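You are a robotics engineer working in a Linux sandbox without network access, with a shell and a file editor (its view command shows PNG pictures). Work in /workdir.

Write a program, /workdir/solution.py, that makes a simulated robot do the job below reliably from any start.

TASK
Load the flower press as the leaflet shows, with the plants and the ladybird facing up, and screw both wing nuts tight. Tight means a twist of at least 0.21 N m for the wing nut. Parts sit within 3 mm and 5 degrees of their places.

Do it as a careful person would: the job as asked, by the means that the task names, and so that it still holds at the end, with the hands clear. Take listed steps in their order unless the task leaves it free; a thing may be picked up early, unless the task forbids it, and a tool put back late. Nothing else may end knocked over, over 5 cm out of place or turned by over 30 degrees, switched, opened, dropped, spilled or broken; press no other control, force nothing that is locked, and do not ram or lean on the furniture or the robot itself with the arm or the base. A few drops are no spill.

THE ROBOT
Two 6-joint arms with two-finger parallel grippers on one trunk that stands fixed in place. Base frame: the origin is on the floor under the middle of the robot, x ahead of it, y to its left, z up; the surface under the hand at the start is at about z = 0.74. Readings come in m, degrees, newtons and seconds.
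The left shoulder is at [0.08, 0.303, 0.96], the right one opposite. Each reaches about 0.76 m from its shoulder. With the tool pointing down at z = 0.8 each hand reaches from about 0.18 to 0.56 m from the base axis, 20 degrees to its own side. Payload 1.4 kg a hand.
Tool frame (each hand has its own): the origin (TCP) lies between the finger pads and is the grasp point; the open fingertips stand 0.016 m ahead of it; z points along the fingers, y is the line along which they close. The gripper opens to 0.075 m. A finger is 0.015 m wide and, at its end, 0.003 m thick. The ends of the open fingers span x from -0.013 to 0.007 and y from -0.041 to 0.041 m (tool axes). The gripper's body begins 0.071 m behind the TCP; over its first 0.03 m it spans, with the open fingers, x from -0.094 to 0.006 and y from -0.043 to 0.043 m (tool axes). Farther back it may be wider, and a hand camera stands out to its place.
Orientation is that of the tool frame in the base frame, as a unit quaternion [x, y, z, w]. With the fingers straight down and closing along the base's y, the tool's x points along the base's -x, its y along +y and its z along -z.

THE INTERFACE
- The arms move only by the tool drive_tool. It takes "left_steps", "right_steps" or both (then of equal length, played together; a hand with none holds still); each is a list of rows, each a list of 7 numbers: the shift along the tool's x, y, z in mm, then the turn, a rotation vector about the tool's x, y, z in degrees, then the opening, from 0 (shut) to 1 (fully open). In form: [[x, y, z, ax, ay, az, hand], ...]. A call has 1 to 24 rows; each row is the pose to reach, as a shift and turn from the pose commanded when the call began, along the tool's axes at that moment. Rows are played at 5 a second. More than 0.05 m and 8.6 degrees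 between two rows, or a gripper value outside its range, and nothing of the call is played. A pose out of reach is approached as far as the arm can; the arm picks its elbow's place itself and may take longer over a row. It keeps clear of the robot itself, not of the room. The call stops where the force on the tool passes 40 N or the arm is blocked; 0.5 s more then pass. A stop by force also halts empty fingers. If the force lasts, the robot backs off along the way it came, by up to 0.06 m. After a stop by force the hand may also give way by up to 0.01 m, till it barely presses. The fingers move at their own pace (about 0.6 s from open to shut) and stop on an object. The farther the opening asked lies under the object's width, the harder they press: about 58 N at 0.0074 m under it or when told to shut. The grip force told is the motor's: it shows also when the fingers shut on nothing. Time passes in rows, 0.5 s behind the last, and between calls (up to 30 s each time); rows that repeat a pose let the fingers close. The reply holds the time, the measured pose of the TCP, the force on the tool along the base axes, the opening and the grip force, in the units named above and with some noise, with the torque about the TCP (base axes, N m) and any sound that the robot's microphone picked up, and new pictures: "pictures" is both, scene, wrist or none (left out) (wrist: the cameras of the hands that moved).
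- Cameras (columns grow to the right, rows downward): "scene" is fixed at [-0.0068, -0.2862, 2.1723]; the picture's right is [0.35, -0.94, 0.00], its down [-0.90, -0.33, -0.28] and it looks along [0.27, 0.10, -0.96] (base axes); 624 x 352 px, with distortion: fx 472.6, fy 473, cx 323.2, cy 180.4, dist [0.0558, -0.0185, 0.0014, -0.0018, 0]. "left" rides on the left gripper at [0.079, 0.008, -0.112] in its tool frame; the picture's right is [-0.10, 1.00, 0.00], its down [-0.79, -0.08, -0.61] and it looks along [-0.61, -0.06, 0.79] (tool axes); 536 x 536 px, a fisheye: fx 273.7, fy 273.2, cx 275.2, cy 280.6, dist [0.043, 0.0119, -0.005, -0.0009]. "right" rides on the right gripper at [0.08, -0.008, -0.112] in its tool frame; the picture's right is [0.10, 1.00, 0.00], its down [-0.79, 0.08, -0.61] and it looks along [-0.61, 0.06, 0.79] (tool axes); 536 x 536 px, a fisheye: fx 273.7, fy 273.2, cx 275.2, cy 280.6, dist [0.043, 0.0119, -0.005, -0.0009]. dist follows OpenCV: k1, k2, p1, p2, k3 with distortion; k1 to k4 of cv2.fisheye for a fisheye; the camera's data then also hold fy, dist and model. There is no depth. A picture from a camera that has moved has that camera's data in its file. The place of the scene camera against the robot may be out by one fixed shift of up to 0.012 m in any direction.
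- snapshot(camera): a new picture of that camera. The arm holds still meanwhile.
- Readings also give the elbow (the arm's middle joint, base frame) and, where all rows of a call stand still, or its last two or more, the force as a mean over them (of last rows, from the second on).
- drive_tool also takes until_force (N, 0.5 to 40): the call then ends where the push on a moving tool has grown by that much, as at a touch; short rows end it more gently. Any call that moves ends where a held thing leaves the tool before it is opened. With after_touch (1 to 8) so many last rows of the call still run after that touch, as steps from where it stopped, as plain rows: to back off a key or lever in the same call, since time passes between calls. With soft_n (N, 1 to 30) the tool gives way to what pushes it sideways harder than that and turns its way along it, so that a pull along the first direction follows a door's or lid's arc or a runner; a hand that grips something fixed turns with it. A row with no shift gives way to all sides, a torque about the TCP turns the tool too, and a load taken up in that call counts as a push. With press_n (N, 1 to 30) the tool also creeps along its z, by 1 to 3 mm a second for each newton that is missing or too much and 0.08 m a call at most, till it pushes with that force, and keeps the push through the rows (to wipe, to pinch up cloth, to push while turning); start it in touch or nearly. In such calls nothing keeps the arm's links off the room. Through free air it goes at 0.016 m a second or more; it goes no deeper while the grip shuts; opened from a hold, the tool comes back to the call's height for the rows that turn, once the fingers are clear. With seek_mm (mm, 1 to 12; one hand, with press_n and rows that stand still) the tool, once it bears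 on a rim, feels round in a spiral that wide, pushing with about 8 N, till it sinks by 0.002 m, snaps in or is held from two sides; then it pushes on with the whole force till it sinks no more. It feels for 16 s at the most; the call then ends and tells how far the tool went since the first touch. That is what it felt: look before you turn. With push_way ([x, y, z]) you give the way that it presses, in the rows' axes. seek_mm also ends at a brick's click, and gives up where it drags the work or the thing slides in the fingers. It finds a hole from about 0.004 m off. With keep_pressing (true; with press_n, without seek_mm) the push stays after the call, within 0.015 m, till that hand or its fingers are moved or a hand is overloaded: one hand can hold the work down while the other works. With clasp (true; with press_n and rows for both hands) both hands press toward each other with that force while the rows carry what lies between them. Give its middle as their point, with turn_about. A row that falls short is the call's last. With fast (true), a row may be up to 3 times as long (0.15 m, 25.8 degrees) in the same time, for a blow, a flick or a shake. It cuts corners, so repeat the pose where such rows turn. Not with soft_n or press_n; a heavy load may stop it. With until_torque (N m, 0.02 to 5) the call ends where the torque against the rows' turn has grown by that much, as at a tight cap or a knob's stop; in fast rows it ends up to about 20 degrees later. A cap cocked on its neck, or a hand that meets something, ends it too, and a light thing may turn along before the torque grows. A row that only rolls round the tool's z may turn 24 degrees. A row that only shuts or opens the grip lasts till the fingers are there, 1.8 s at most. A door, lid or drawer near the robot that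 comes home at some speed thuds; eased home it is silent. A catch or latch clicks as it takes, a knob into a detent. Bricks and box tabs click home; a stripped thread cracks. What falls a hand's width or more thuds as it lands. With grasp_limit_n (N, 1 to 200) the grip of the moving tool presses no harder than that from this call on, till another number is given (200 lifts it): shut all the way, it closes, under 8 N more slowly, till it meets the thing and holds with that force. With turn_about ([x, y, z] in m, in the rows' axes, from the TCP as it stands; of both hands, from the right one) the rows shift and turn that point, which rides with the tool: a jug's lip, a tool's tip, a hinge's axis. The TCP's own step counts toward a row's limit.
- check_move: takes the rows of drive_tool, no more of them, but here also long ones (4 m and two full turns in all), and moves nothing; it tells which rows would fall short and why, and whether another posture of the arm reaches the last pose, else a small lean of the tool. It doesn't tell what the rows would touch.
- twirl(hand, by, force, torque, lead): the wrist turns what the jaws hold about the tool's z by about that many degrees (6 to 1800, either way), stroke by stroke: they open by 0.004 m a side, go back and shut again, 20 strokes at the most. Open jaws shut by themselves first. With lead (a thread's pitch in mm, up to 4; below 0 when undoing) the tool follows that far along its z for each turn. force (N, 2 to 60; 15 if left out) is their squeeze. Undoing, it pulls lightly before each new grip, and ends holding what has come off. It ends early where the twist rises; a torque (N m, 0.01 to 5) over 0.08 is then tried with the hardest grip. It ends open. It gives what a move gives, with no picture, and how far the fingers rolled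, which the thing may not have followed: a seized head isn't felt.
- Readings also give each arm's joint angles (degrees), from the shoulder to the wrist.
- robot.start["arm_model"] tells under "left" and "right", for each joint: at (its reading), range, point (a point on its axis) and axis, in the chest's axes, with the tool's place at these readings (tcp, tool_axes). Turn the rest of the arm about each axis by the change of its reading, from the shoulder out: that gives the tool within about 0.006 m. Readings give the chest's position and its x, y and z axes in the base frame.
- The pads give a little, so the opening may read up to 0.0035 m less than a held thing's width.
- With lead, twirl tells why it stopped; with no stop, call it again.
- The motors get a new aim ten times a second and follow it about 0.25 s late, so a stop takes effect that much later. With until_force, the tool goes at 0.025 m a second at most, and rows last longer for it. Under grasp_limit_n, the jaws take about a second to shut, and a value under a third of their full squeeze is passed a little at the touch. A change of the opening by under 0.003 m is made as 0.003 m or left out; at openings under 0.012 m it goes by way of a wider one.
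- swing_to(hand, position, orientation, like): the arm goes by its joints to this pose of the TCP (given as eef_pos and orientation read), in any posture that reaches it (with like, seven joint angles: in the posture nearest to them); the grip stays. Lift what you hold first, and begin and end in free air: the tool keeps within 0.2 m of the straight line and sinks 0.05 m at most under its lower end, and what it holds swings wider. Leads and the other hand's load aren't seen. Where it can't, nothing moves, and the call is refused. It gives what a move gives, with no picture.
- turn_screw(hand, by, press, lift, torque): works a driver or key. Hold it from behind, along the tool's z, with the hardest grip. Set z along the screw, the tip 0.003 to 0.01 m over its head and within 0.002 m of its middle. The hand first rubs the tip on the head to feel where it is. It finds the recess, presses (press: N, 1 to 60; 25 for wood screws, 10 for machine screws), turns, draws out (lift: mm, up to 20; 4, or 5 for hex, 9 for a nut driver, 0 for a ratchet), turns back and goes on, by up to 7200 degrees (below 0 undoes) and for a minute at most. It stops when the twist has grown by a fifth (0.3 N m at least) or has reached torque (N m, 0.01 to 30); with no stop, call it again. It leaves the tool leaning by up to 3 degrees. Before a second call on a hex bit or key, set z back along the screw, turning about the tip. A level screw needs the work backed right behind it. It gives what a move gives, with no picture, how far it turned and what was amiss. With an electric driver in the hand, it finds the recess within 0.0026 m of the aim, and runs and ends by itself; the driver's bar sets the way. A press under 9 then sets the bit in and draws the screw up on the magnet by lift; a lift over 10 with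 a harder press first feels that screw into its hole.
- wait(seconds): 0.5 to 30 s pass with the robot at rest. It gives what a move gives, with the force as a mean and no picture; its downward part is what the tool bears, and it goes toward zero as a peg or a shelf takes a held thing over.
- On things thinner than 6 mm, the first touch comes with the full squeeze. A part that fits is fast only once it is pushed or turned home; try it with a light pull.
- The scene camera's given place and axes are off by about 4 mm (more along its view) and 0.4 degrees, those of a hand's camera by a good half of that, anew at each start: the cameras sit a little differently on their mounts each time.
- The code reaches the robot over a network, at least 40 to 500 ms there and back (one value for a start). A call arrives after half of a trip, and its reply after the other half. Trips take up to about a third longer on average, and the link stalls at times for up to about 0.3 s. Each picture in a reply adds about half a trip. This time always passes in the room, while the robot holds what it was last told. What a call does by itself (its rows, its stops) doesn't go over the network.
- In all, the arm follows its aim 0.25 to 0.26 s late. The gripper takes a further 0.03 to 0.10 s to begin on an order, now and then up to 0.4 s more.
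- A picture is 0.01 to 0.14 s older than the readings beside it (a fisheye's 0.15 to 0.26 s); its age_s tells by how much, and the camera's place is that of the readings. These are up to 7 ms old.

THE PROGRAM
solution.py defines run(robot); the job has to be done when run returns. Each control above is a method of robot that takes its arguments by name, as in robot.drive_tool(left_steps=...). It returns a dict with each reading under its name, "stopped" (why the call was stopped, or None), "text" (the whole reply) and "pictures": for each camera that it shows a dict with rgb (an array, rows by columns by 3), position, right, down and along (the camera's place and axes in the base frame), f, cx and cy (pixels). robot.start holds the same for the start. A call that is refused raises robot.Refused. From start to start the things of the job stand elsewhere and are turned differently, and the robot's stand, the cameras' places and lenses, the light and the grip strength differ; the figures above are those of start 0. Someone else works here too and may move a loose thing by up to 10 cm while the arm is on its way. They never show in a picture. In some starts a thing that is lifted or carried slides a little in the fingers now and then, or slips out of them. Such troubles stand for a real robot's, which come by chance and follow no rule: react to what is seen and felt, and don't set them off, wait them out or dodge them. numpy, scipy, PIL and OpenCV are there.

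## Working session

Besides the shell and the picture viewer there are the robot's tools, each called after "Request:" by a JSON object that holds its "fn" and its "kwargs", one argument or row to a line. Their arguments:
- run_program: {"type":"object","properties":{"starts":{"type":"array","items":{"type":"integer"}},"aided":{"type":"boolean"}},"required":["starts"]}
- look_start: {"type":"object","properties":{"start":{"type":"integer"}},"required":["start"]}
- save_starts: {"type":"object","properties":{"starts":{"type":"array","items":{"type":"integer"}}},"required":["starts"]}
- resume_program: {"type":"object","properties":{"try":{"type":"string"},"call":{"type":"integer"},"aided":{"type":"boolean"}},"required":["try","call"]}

Start 0 reads:
time: 0.0
left_eef_pos: [0.3158, 0.3478, 0.9526]
left_orientation: [-0.005, 1.0, 0.004, -0.01]
left_contact_force: [-0.5, -0.8, 0.7]
left_ft_torque: [-0.04, 0.04, 0.0]
left_width: 0.0751
left_grip_force: 0.0
left_joint angles: [-8.8, 8.2, 0.0, 102.3, 70.6, 90.6, -8.2]
left_elbow: [0.1169, 0.3089, 1.221]
right_eef_pos: [0.3281, -0.3499, 0.9562]
right_orientation: [-0.008, 1.0, -0.001, -0.002]
right_contact_force: [0.3, 0.0, -0.2]
right_ft_torque: [0.01, 0.0, -0.01]
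right_width: 0.0751
right_grip_force: 0.0
right_joint angles: [-8.9, 9.9, 0.0, 99.2, 71.0, 90.1, -9.8]
right_elbow: [0.125, -0.3098, 1.2199]
chest position: [0.0002, 0.0, 0.96]
chest axes: [[1.0, 0.0, 0.0], [0.0, 1.0, 0.0], [0.0, 0.0, 1.0]]
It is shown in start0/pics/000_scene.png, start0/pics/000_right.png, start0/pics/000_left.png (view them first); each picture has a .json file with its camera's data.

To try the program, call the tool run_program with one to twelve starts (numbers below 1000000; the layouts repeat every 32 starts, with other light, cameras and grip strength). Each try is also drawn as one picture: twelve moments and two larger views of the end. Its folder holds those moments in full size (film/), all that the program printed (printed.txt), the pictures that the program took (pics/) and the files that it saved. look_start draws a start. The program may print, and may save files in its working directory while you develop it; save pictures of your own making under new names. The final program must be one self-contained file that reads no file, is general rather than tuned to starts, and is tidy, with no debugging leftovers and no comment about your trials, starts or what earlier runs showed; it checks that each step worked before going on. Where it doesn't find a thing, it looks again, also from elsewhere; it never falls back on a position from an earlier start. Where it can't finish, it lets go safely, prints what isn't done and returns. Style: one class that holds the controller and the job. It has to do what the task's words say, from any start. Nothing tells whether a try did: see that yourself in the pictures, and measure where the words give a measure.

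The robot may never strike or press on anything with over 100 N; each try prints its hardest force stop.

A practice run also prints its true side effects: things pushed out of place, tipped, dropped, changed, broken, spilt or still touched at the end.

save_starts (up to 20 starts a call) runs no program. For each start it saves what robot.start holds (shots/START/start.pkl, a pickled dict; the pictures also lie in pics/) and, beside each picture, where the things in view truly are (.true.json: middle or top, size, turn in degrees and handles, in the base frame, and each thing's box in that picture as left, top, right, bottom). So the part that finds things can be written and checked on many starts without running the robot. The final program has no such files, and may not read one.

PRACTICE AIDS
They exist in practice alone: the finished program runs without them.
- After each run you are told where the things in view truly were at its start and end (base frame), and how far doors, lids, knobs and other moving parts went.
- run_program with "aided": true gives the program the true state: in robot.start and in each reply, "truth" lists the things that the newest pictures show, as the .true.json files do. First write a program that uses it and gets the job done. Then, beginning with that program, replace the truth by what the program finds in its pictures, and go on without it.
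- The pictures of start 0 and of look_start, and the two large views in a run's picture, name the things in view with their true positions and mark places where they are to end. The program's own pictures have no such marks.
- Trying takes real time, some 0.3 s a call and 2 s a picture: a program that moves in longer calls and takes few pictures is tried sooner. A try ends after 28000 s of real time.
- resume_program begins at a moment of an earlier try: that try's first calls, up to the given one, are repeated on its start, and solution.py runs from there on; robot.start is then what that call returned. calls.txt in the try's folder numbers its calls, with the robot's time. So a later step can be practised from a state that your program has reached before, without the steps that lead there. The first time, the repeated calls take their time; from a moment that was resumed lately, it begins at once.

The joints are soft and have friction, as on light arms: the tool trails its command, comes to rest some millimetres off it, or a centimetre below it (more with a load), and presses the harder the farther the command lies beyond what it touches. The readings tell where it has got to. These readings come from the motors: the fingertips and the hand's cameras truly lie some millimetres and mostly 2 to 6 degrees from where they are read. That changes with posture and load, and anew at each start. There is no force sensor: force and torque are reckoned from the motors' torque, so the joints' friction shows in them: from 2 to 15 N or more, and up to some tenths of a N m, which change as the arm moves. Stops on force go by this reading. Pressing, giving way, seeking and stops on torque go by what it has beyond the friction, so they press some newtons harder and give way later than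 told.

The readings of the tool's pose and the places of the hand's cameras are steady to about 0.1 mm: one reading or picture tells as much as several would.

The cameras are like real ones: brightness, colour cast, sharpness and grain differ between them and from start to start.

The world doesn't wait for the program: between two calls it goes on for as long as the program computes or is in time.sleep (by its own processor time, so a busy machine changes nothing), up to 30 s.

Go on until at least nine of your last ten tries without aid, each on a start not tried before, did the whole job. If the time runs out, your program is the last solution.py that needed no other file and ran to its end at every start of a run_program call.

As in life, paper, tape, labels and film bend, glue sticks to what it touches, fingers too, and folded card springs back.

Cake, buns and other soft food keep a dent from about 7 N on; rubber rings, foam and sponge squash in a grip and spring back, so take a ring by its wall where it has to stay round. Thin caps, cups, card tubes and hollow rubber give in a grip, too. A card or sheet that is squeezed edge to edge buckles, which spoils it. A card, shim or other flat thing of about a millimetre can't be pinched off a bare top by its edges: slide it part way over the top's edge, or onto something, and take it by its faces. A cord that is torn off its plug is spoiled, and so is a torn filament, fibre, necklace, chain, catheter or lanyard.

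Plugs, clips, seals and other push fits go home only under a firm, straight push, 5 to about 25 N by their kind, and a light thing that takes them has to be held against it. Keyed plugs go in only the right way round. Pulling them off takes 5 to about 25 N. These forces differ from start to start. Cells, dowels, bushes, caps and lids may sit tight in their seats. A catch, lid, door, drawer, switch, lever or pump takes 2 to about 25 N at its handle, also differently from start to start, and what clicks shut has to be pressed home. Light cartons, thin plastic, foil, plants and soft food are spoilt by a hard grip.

```bash
cd /workdir; ls -laR . | head -60; cat start0/pics/*.json; nproc; free -g; python3 -V
```

```text
.:
total 16
drwxr-xr-x  4 agent agent 4096 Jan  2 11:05 .
drwxr-xr-x 22 root  root  4096 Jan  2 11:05 ..
drwxr-xr-x  2 agent agent 4096 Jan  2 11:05 pics
drwxr-xr-x  3 agent agent 4096 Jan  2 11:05 start0

./pics:
total 8
drwxr-xr-x 2 agent agent 4096 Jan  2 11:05 .
drwxr-xr-x 4 agent agent 4096 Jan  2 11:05 ..

./start0:
total 12
drwxr-xr-x 3 agent agent 4096 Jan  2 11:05 .
drwxr-xr-x 4 agent agent 4096 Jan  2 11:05 ..
drwxr-xr-x 2 agent agent 4096 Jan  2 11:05 pics

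./start0/pics:
total 1144
drwxr-xr-x 2 agent agent   4096 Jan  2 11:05 .
drwxr-xr-x 3 agent agent   4096 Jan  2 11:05 ..
-rw-r--r-- 1 agent agent    273 Jan  1  1970 000_left.json
-rw-r--r-- 1 agent agent 449306 Jan  1  1970 000_left.png
-rw-r--r-- 1 agent agent    274 Jan  1  1970 000_right.json
-rw-r--r-- 1 agent agent 358898 Jan  1  1970 000_right.png
-rw-r--r-- 1 agent agent    278 Jan  1  1970 000_scene.json
-rw-r--r-- 1 agent agent 337904 Jan  1  1970 000_scene.png
{"position": [0.2373, 0.3534, 1.0659], "right": [0.088, 0.9961, 0.0063], "down": [0.7994, -0.0744, 0.5961], "along": [0.5942, -0.0474, -0.8029], "f": 273.7, "cx": 275.2, "cy": 280.6, "fy": 273.2, "dist": [0.043, 0.0119, -0.005, -0.0009], "model": "fisheye", "age_s": 0.255}{"position": [0.2488, -0.3583, 1.0681], "right": [-0.1125, 0.9936, -0.0009], "down": [0.7873, 0.0897, 0.6099], "along": [0.6061, 0.068, -0.7925], "f": 273.7, "cx": 275.2, "cy": 280.6, "fy": 273.2, "dist": [0.043, 0.0119, -0.005, -0.0009], "model": "fisheye", "age_s": 0.218}{"position": [-0.0068, -0.2862, 2.1723], "right": [0.3472, -0.9378, 0.0], "down": [-0.8994, -0.333, -0.2832], "along": [0.2656, 0.0983, -0.9591], "f": 472.6, "cx": 323.2, "cy": 180.4, "fy": 473.0, "dist": [0.0558, -0.0185, 0.0014, -0.0018, 0], "model": "radial", "age_s": 0.117}2
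               total        used        free      shared  buff/cache   available
Mem:               3           0           3           0           0           3
Swap:              0           0           0
Python 3.13.15
```

View /workdir/start0/pics/000_scene.png

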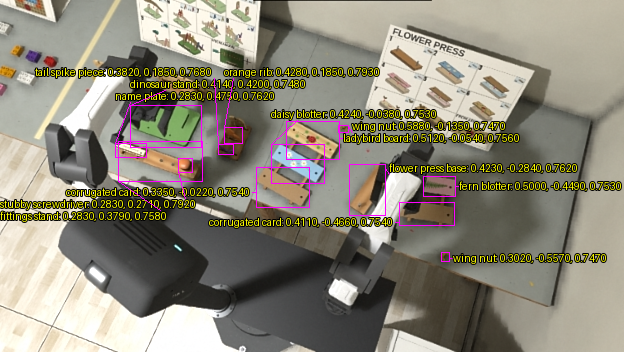

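View /workdir/start0/pics/000_left.png

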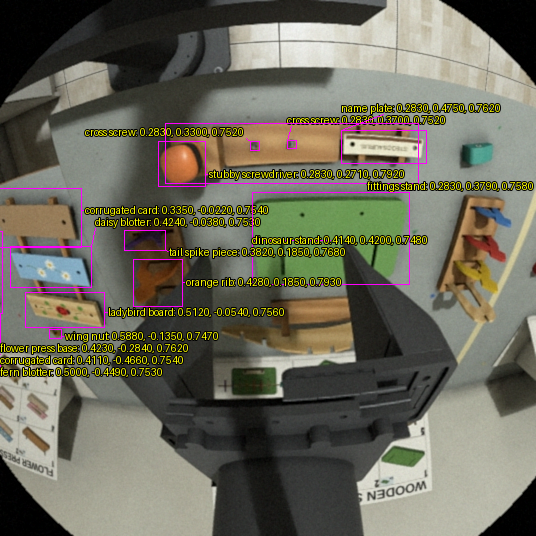

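View /workdir/start0/pics/000_right.png

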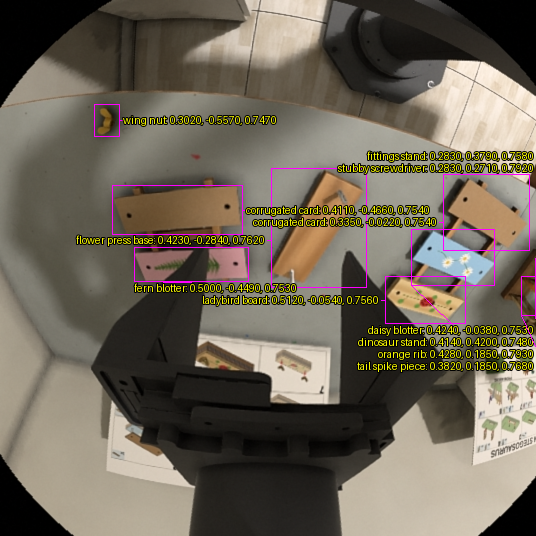

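Request:
{"fn": "save_starts", "kwargs": {
  "starts": [0,1,2,3,4,5,6,7,8,9,10,11,12,13,14,15,16,17,18,19]
}}

```text
shots/0: start.pkl, pics/000_scene.true.json, pics/000_right.true.json, pics/000_left.true.json
shots/1: start.pkl, pics/000_scene.true.json, pics/000_right.true.json, pics/000_left.true.json
shots/2: start.pkl, pics/000_scene.true.json, pics/000_right.true.json, pics/000_left.true.json
shots/3: start.pkl, pics/000_scene.true.json, pics/000_right.true.json, pics/000_left.true.json
shots/4: start.pkl, pics/000_scene.true.json, pics/000_right.true.json, pics/000_left.true.json
shots/5: start.pkl, pics/000_scene.true.json, pics/000_right.true.json, pics/000_left.true.json
shots/6: start.pkl, pics/000_scene.true.json, pics/000_right.true.json, pics/000_left.true.json
shots/7: start.pkl, pics/000_scene.true.json, pics/000_right.true.json, pics/000_left.true.json
shots/8: start.pkl, pics/000_scene.true.json, pics/000_right.true.json, pics/000_left.true.json
shots/9: start.pkl, pics/000_scene.true.json, pics/000_right.true.json, pics/000_left.true.json
shots/10: start.pkl, pics/000_scene.true.json, pics/000_right.true.json, pics/000_left.true.json
shots/11: start.pkl, pics/000_scene.true.json, pics/000_right.true.json, pics/000_left.true.json
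shots/12: start.pkl, pics/000_scene.true.json, pics/000_right.true.json, pics/000_left.true.json
shots/13: start.pkl, pics/000_scene.true.json, pics/000_right.true.json, pics/000_left.true.json
shots/14: start.pkl, pics/000_scene.true.json, pics/000_right.true.json, pics/000_left.true.json
shots/15: start.pkl, pics/000_scene.true.json, pics/000_right.true.json, pics/000_left.true.json
shots/16: start.pkl, pics/000_scene.true.json, pics/000_right.true.json, pics/000_left.true.json
shots/17: start.pkl, pics/000_scene.true.json, pics/000_right.true.json, pics/000_left.true.json
shots/18: start.pkl, pics/000_scene.true.json, pics/000_right.true.json, pics/000_left.true.json
shots/19: start.pkl, pics/000_scene.true.json, pics/000_right.true.json, pics/000_left.true.json
```

Request:
{"fn": "look_start", "kwargs": {
  "start": 1
}}

```text
time: 0.0
left_eef_pos: [0.2725, -0.0136, 0.9578]
left_orientation: [0.006, 1.0, 0.001, 0.005]
left_contact_force: [0.1, 0.1, -0.8]
left_ft_torque: [-0.04, -0.01, -0.01]
left_width: 0.075
left_grip_force: 0.1
left_joint angles: [51.0, 30.1, 0.0, 71.4, 78.2, 90.5, 50.3]
left_elbow: [0.156, 0.1818, 1.1891]
right_eef_pos: [0.3174, -0.3692, 0.9562]
right_orientation: [-0.006, 1.0, -0.004, -0.002]
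right_contact_force: [-0.7, 0.9, 0.0]
right_ft_torque: [-0.04, 0.0, 0.01]
right_width: 0.075
right_grip_force: 0.0
right_joint angles: [-12.6, 8.4, 0.0, 101.1, 70.6, 90.5, -13.3]
right_elbow: [0.117, -0.313, 1.2211]
chest position: [-0.0002, -0.0002, 0.9602]
chest axes: [[1.0, 0.0, 0.0], [0.0, 1.0, 0.0], [0.0, 0.0, 1.0]]
pictures: runs/002_start1/pics/000_scene.png, runs/002_start1/pics/000_right.png, runs/002_start1/pics/000_left.png
```

```bash
cd /workdir; ls shots/0 shots/0/pics; python3 -c "
import json
for c in ['scene','right','left']:
    print(c); 
    d=json.load(open(f'shots/0/pics/000_{c}.true.json'))
    print(json.dumps(d)[:6000])
import pickle
s=pickle.load(open('shots/0/start.pkl','rb'))
for k,v in s.items():
    if k!='pictures': print(k, v)
print({k:{kk:(vv if kk!='rgb' else vv.shape) for kk,vv in v.items()} for k,v in s['pictures'].items()})
"; pip list 2>/dev/null
```

```text
shots/0:
pics
start.pkl

shots/0/pics:
000_left.json
000_left.png
000_left.true.json
000_right.json
000_right.png
000_right.true.json
000_scene.json
000_scene.png
000_scene.true.json
scene
{"time_s": 0.0, "things": [{"name": "flower press base", "centre": [0.423, -0.284, 0.762], "size": [0.165, 0.054, 0.045], "yaw": 166.0, "tilt": 0, "foot_top_z": [0.74, 0.785], "box": [349, 164, 385, 215]}, {"name": "daisy blotter", "centre": [0.424, -0.038, 0.753], "size": [0.165, 0.054, 0.003], "yaw": -100.0, "tilt": 0, "foot_top_z": [0.752, 0.755], "box": [271, 144, 324, 183]}, {"name": "corrugated card", "centre": [0.411, -0.466, 0.754], "size": [0.165, 0.054, 0.004], "yaw": -79.0, "tilt": 0, "foot_top_z": [0.752, 0.756], "box": [399, 202, 454, 225]}, {"name": "fern blotter", "centre": [0.5, -0.449, 0.753], "size": [0.165, 0.054, 0.003], "yaw": -79.0, "tilt": 0, "foot_top_z": [0.752, 0.755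], "box": [423, 176, 455, 196]}, {"name": "corrugated card", "centre": [0.335, -0.022, 0.754], "size": [0.165, 0.054, 0.004], "yaw": -100.0, "tilt": 0, "foot_top_z": [0.752, 0.756], "box": [256, 167, 309, 207]}, {"name": "ladybird board", "centre": [0.512, -0.054, 0.756], "size": [0.165, 0.054, 0.009], "yaw": -100.0, "tilt": 0, "foot_top_z": [0.752, 0.761], "box": [286, 121, 339, 159]}, {"name": "wing nut", "centre": [0.588, -0.135, 0.747], "size": [0.033, 0.014, 0.018], "yaw": -91.0, "tilt": 90, "foot_top_z": [0.74, 0.754], "box": [338, 125, 348, 132]}, {"name": "wing nut", "centre": [0.302, -0.557, 0.747], "size": [0.033, 0.014, 0.018], "yaw": -14.0, "tilt": 90, "foot_top_z": [0.74, 0.754], "box": [441, 252, 449, 261]}, {"name": "stubby screwdriver", "centre": [0.283, 0.271, 0.792], "size": [0.095, 0.036, 0.033], "yaw": 86.0, "tilt": 83, "foot_top_z": [0.743, 0.841], "handles": [[0.282, 0.267, 0.818]], "box": [178, 158, 192, 172]}, {"name": "cross screw", "centre": [0.283, 0.33, 0.752], "size": [0.009, 0.009, 0.016], "yaw": 110.0, "tilt": 0, "foot_top_z": [0.744, 0.76]}, {"name": "cross screw", "centre": [0.283, 0.37, 0.752], "size": [0.009, 0.009, 0.016], "yaw": 90.0, "tilt": 0, "foot_top_z": [0.744, 0.76]}, {"name": "fittings stand", "centre": [0.283, 0.379, 0.758], "size": [0.272, 0.049, 0.036], "yaw": -90.0, "tilt": 0, "foot_top_z": [0.74, 0.776], "box": [118, 141, 202, 181]}, {"name": "name plate", "centre": [0.283, 0.475, 0.762], "size": [0.096, 0.022, 0.004], "yaw": -90.0, "tilt": 0, "foot_top_z": [0.76, 0.764], "box": [115, 143, 146, 157]}, {"name": "dinosaur stand", "centre": [0.414, 0.42, 0.748], "size": [0.2, 0.122, 0.016], "yaw": -90.0, "tilt": 0, "foot_top_z": [0.74, 0.756], "box": [130, 105, 201, 147]}, {"name": "orange rib", "centre": [0.428, 0.185, 0.793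], "size": [0.005, 0.058, 0.098], "yaw": 0.0, "tilt": 0, "foot_top_z": [0.744, 0.842], "box": [224, 127, 242, 143]}, {"name": "tail spike piece", "centre": [0.382, 0.185, 0.768], "size": [0.005, 0.054, 0.048], "yaw": 0.0, "tilt": 0, "foot_top_z": [0.744, 0.792], "box": [218, 144, 233, 154]}]}
right
{"time_s": 0.0, "things": [{"name": "flower press base", "centre": [0.423, -0.284, 0.762], "size": [0.165, 0.054, 0.045], "yaw": 166.0, "tilt": 0, "foot_top_z": [0.74, 0.785], "box": [271, 168, 366, 287]}, {"name": "daisy blotter", "centre": [0.424, -0.038, 0.753], "size": [0.165, 0.054, 0.003], "yaw": -100.0, "tilt": 0, "foot_top_z": [0.752, 0.755], "box": [411, 229, 494, 285]}, {"name": "corrugated card", "centre": [0.411, -0.466, 0.754], "size": [0.165, 0.054, 0.004], "yaw": -79.0, "tilt": 0, "foot_top_z": [0.752, 0.756], "box": [112, 185, 242, 234]}, {"name": "fern blotter", "centre": [0.5, -0.449, 0.753], "size": [0.165, 0.054, 0.003], "yaw": -79.0, "tilt": 0, "foot_top_z": [0.752, 0.755], "box": [134, 247, 248, 281]}, {"name": "corrugated card", "centre": [0.335, -0.022, 0.754], "size": [0.165, 0.054, 0.004], "yaw": -100.0, "tilt": 0, "foot_top_z": [0.752, 0.756], "box": [443, 174, 529, 250]}, {"name": "ladybird board", "centre": [0.512, -0.054, 0.756], "size": [0.165, 0.054, 0.009], "yaw": -100.0, "tilt": 0, "foot_top_z": [0.752, 0.761], "box": [385, 276, 465, 323]}, {"name": "wing nut", "centre": [0.588, -0.135, 0.747], "size": [0.033, 0.014, 0.018], "yaw": -91.0, "tilt": 90, "foot_top_z": [0.74, 0.754]}, {"name": "wing nut", "centre": [0.302, -0.557, 0.747], "size": [0.033, 0.014, 0.018], "yaw": -14.0, "tilt": 90, "foot_top_z": [0.74, 0.754], "box": [94, 104, 119, 136]}, {"name": "stubby screwdriver", "centre": [0.283, 0.271, 0.792], "size": [0.095, 0.036, 0.033], "yaw":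 86.0, "tilt": 83, "foot_top_z": [0.743, 0.841], "handles": [[0.282, 0.267, 0.818]], "box": [592, 232, 604, 257]}, {"name": "cross screw", "centre": [0.283, 0.33, 0.752], "size": [0.009, 0.009, 0.016], "yaw": 110.0, "tilt": 0, "foot_top_z": [0.744, 0.76]}, {"name": "cross screw", "centre": [0.283, 0.37, 0.752], "size": [0.009, 0.009, 0.016], "yaw": 90.0, "tilt": 0, "foot_top_z": [0.744, 0.76]}, {"name": "fittings stand", "centre": [0.283, 0.379, 0.758], "size": [0.272, 0.049, 0.036], "yaw": -90.0, "tilt": 0, "foot_top_z": [0.74, 0.776], "box": [569, 209, 604, 250]}, {"name": "name plate", "centre": [0.283, 0.475, 0.762], "size": [0.096, 0.022, 0.004], "yaw": -90.0, "tilt": 0, "foot_top_z": [0.76, 0.764]}, {"name": "dinosaur stand", "centre": [0.414, 0.42, 0.748], "size": [0.2, 0.122, 0.016], "yaw": -90.0, "tilt": 0, "foot_top_z": [0.74, 0.756], "box": [546, 255, 604, 310]}, {"name": "orange rib", "centre": [0.428, 0.185, 0.793], "size": [0.005, 0.058, 0.098], "yaw": 0.0, "tilt": 0, "foot_top_z": [0.744, 0.842], "box": [521, 276, 557, 315]}, {"name": "tail spike piece", "centre": [0.382, 0.185, 0.768], "size": [0.005, 0.054, 0.048], "yaw": 0.0, "tilt": 0, "foot_top_z": [0.744, 0.792], "box": [535, 258, 560, 276]}]}
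left
{"time_s": 0.0, "things": [{"name": "flower press base", "centre": [0.423, -0.284, 0.762], "size": [0.165, 0.054, 0.045], "yaw": 166.0, "tilt": 0, "foot_top_z": [0.74, 0.785], "box": [-46, 231, 2, 313]}, {"name": "daisy blotter", "centre": [0.424, -0.038, 0.753], "size": [0.165, 0.054, 0.003], "yaw": -100.0, "tilt": 0, "foot_top_z": [0.752, 0.755], "box": [10, 246, 91, 287]}, {"name": "corrugated card", "centre": [0.411, -0.466, 0.754], "size": [0.165, 0.054, 0.004], "yaw": -79.0, "tilt": 0, "foot_top_z": [0.752, 0.756], "box": [-54, 260, -42, 287]}, {"name": "fern blotter", "centre": [0.5, -0.449, 0.753], "size": [0.165, 0.054, 0.003], "yaw": -79.0, "tilt": 0, "foot_top_z": [0.752, 0.755], "box": [-53, 289, -20, 320]}, {"name": "corrugated card", "centre": [0.335, -0.022, 0.754], "size": [0.165, 0.054, 0.004], "yaw": -100.0, "tilt": 0, "foot_top_z": [0.752, 0.756], "box": [-11, 188, 81, 247]}, {"name": "ladybird board", "centre": [0.512, -0.054, 0.756], "size": [0.165, 0.054, 0.009], "yaw": -100.0, "tilt": 0, "foot_top_z": [0.752, 0.761], "box": [25, 292, 104, 327]}, {"name": "wing nut", "centre": [0.588, -0.135, 0.747], "size": [0.033, 0.014, 0.018], "yaw": -91.0, "tilt": 90, "foot_top_z": [0.74, 0.754], "box": [49, 329, 61, 338]}, {"name": "wing nut", "centre": [0.302, -0.557, 0.747], "size": [0.033, 0.014, 0.018], "yaw": -14.0, "tilt": 90, "foot_top_z": [0.74, 0.754]}, {"name": "stubby screwdriver", "centre": [0.283, 0.271, 0.792], "size": [0.095, 0.036, 0.033], "yaw": 86.0, "tilt": 83, "foot_top_z": [0.743, 0.841], "handles": [[0.282, 0.267, 0.818]], "box": [158, 141, 205, 186]}, {"name": "cross screw", "centre": [0.283, 0.33, 0.752], "size": [0.009, 0.009, 0.016], "yaw": 110.0, "tilt": 0, "foot_top_z": [0.744, 0.76], "box": [250, 141, 259, 150]}, {"name": "cross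 screw", "centre": [0.283, 0.37, 0.752], "size": [0.009, 0.009, 0.016], "yaw": 90.0, "tilt": 0, "foot_top_z": [0.744, 0.76], "box": [287, 140, 296, 148]}, {"name": "fittings stand", "centre": [0.283, 0.379, 0.758], "size": [0.272, 0.049, 0.036], "yaw": -90.0, "tilt": 0, "foot_top_z": [0.74, 0.776], "box": [165, 123, 418, 183]}, {"name": "name plate", "centre": [0.283, 0.475, 0.762], "size": [0.096, 0.022, 0.004], "yaw": -90.0, "tilt": 0, "foot_top_z": [0.76, 0.764], "box": [341, 130, 426, 163]}, {"name": "dinosaur stand", "centre": [0.414, 0.42, 0.748], "size": [0.2, 0.122, 0.016], "yaw": -90.0, "tilt": 0, "foot_top_z": [0.74, 0.756], "box": [252, 192, 409, 284]}, {"name": "orange rib", "centre": [0.428, 0.185, 0.793], "size": [0.005, 0.058, 0.098], "yaw": 0.0, "tilt": 0, "foot_top_z": [0.744, 0.842], "box": [133, 259, 182, 306]}, {"name": "tail spike piece", "centre": [0.382, 0.185, 0.768], "size": [0.005, 0.054, 0.048], "yaw": 0.0, "tilt": 0, "foot_top_z": [0.744, 0.792], "box": [124, 230, 165, 250]}]}
stopped None
text time: 0.0
left_eef_pos: [0.3158, 0.3478, 0.9526]
left_orientation: [-0.005, 1.0, 0.004, -0.01]
left_contact_force: [-0.5, -0.8, 0.7]
left_ft_torque: [-0.04, 0.04, 0.0]
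left_width: 0.0751
left_grip_force: 0.0
left_joint angles: [-8.8, 8.2, 0.0, 102.3, 70.6, 90.6, -8.2]
left_elbow: [0.1169, 0.3089, 1.221]
right_eef_pos: [0.3281, -0.3499, 0.9562]
right_orientation: [-0.008, 1.0, -0.001, -0.002]
right_contact_force: [0.3, 0.0, -0.2]
right_ft_torque: [0.01, 0.0, -0.01]
right_width: 0.0751
right_grip_force: 0.0
right_joint angles: [-8.9, 9.9, 0.0, 99.2, 71.0, 90.1, -9.8]
right_elbow: [0.125, -0.3098, 1.2199]
chest position: [0.0002, 0.0, 0.96]
chest axes: [[1.0, 0.0, 0.0], [0.0, 1.0, 0.0], [0.0, 0.0, 1.0]]
time 0.0
left_eef_pos [0.3158, 0.3478, 0.9526]
left_orientation [-0.005, 1.0, 0.004, -0.01]
left_contact_force [-0.5, -0.8, 0.7]
left_ft_torque [-0.04, 0.04, 0.0]
left_width 0.0751
left_grip_force 0.0
left_joint angles [-8.8, 8.2, 0.0, 102.3, 70.6, 90.6, -8.2]
left_elbow [0.1169, 0.3089, 1.221]
right_eef_pos [0.3281, -0.3499, 0.9562]
right_orientation [-0.008, 1.0, -0.001, -0.002]
right_contact_force [0.3, 0.0, -0.2]
right_ft_torque [0.01, 0.0, -0.01]
right_width 0.0751
right_grip_force 0.0
right_joint angles [-8.9, 9.9, 0.0, 99.2, 71.0, 90.1, -9.8]
right_elbow [0.125, -0.3098, 1.2199]
chest position [0.0002, 0.0, 0.96]
chest axes [[1.0, 0.0, 0.0], [0.0, 1.0, 0.0], [0.0, 0.0, 1.0]]
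arm_model {'left': {'at': [-8.84, 8.16, 0.0, 102.27, 70.62, 90.64, -8.21], 'range': [[-148.0, 173.0], [-88.0, 118.0], [0.0, 0.0], [2.0, 175.0], [-88.0, 88.0], [2.0, 178.0], [-118.0, 118.0]], 'point': [[0.06, 0.3, -0.0409], [0.0798, 0.303, 0.0], [0.0798, 0.303, 0.0], [0.1168, 0.3088, 0.2613], [0.3644, 0.3473, 0.232], [0.402, 0.3532, 0.1573], [0.3623, 0.3474, 0.1228]], 'axis': [[0.0, 0.0, -1.0], [-0.1536, 0.9881, 0.0], [0.0, 0.0, 0.0], [-0.1536, 0.9881, 0.0], [-0.1536, 0.9881, 0.0], [0.988, 0.1536, -0.0183], [0.0198, -0.0082, 0.9998]], 'slides': [False, False, False, False, False, False, False], 'tcp': [0.3157, 0.348, -0.0073], 'tool_axes': [[-0.9997, -0.0109, 0.0197], [-0.0107, 0.9999, 0.0084], [-0.0198, 0.0082, -0.9998]]}, 'right': {'at': [-8.93, 9.95, 0.0, 99.19, 71.02, 90.09, -9.85], 'range': [[-148.0, 173.0], [-88.0, 118.0], [0.0, 0.0], [2.0, 175.0], [-88.0, 88.0], [2.0, 178.0], [-118.0, 118.0]], 'point': [[0.06, -0.3, -0.0409], [0.0798, -0.3031, 0.0], [0.0798, -0.3031, 0.0], [0.1248, -0.3102, 0.26], [0.3729, -0.3491, 0.2364], [0.4117, -0.3553, 0.1623], [0.3726, -0.3492, 0.1271]], 'axis': [[0.0, 0.0, 1.0], [0.1552, 0.9879, 0.0], [0.0, 0.0, 0.0], [0.1552, 0.9879, 0.0], [0.1552, 0.9879, 0.0], [-0.9879, 0.1552, 0.0027], [-0.0029, -0.0012, -1.0]], 'slides': [False, False, False, False, False, False, False], 'tcp': [0.3282, -0.35, -0.0038], 'tool_axes': [[-0.9999, -0.016, 0.0029], [-0.016, 0.9999, -0.0012], [-0.0029, -0.0012, -1.0]]}}
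{'scene': {'position': array([-0.0068, -0.2862,  2.1723]), 'right': array([ 0.3472, -0.9378,  0.    ]), 'down': array([-0.8994, -0.333 , -0.2832]), 'along': array([ 0.2656,  0.0983, -0.9591]), 'f': 472.6, 'cx': 323.2, 'cy': 180.4, 'fy': 473.0, 'dist': array([ 0.0558, -0.0185,  0.0014, -0.0018,  0.    ]), 'model': 'radial', 'age_s': 0.117, 'rgb': (352, 624, 3)}, 'right': {'position': array([ 0.2488, -0.3583,  1.0681]), 'right': array([-1.125e-01,  9.936e-01, -9.000e-04]), 'down': array([0.7873, 0.0897, 0.6099]), 'along': array([ 0.6061,  0.068 , -0.7925]), 'f': 273.7, 'cx': 275.2, 'cy': 280.6, 'fy': 273.2, 'dist': array([ 0.043 ,  0.0119, -0.005 , -0.0009]), 'model': 'fisheye', 'age_s': 0.218, 'rgb': (536, 536, 3)}, 'left': {'position': array([0.2373, 0.3534, 1.0659]), 'right': array([0.088 , 0.9961, 0.0063]), 'down': array([ 0.7994, -0.0744,  0.5961]), 'along': array([ 0.5942, -0.0474, -0.8029]), 'f': 273.7, 'cx': 275.2, 'cy': 280.6, 'fy': 273.2, 'dist': array([ 0.043 ,  0.0119, -0.005 , -0.0009]), 'model': 'fisheye', 'age_s': 0.255, 'rgb': (536, 536, 3)}}
```

View /workdir/runs/002_start1/pics/000_scene.png

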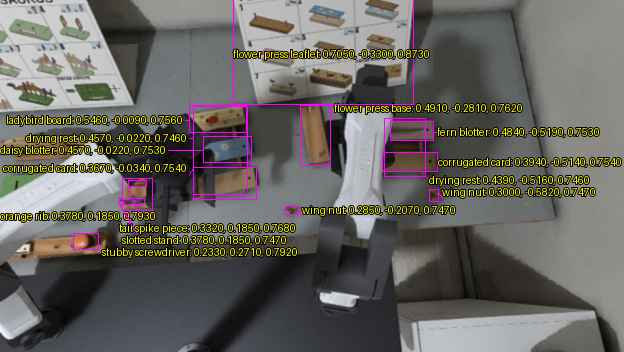

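Request:
{"fn": "save_starts", "kwargs": {
  "starts": [20,21,22,23,24,25,26,27,28,29,30,31]
}}

```text
shots/20: start.pkl, pics/000_scene.true.json, pics/000_right.true.json, pics/000_left.true.json
shots/21: start.pkl, pics/000_scene.true.json, pics/000_right.true.json, pics/000_left.true.json
shots/22: start.pkl, pics/000_scene.true.json, pics/000_right.true.json, pics/000_left.true.json
shots/23: start.pkl, pics/000_scene.true.json, pics/000_right.true.json, pics/000_left.true.json
shots/24: start.pkl, pics/000_scene.true.json, pics/000_right.true.json, pics/000_left.true.json
shots/25: start.pkl, pics/000_scene.true.json, pics/000_right.true.json, pics/000_left.true.json
shots/26: start.pkl, pics/000_scene.true.json, pics/000_right.true.json, pics/000_left.true.json
shots/27: start.pkl, pics/000_scene.true.json, pics/000_right.true.json, pics/000_left.true.json
shots/28: start.pkl, pics/000_scene.true.json, pics/000_right.true.json, pics/000_left.true.json
shots/29: start.pkl, pics/000_scene.true.json, pics/000_right.true.json, pics/000_left.true.json
shots/30: start.pkl, pics/000_scene.true.json, pics/000_right.true.json, pics/000_left.true.json
shots/31: start.pkl, pics/000_scene.true.json, pics/000_right.true.json, pics/000_left.true.json
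```

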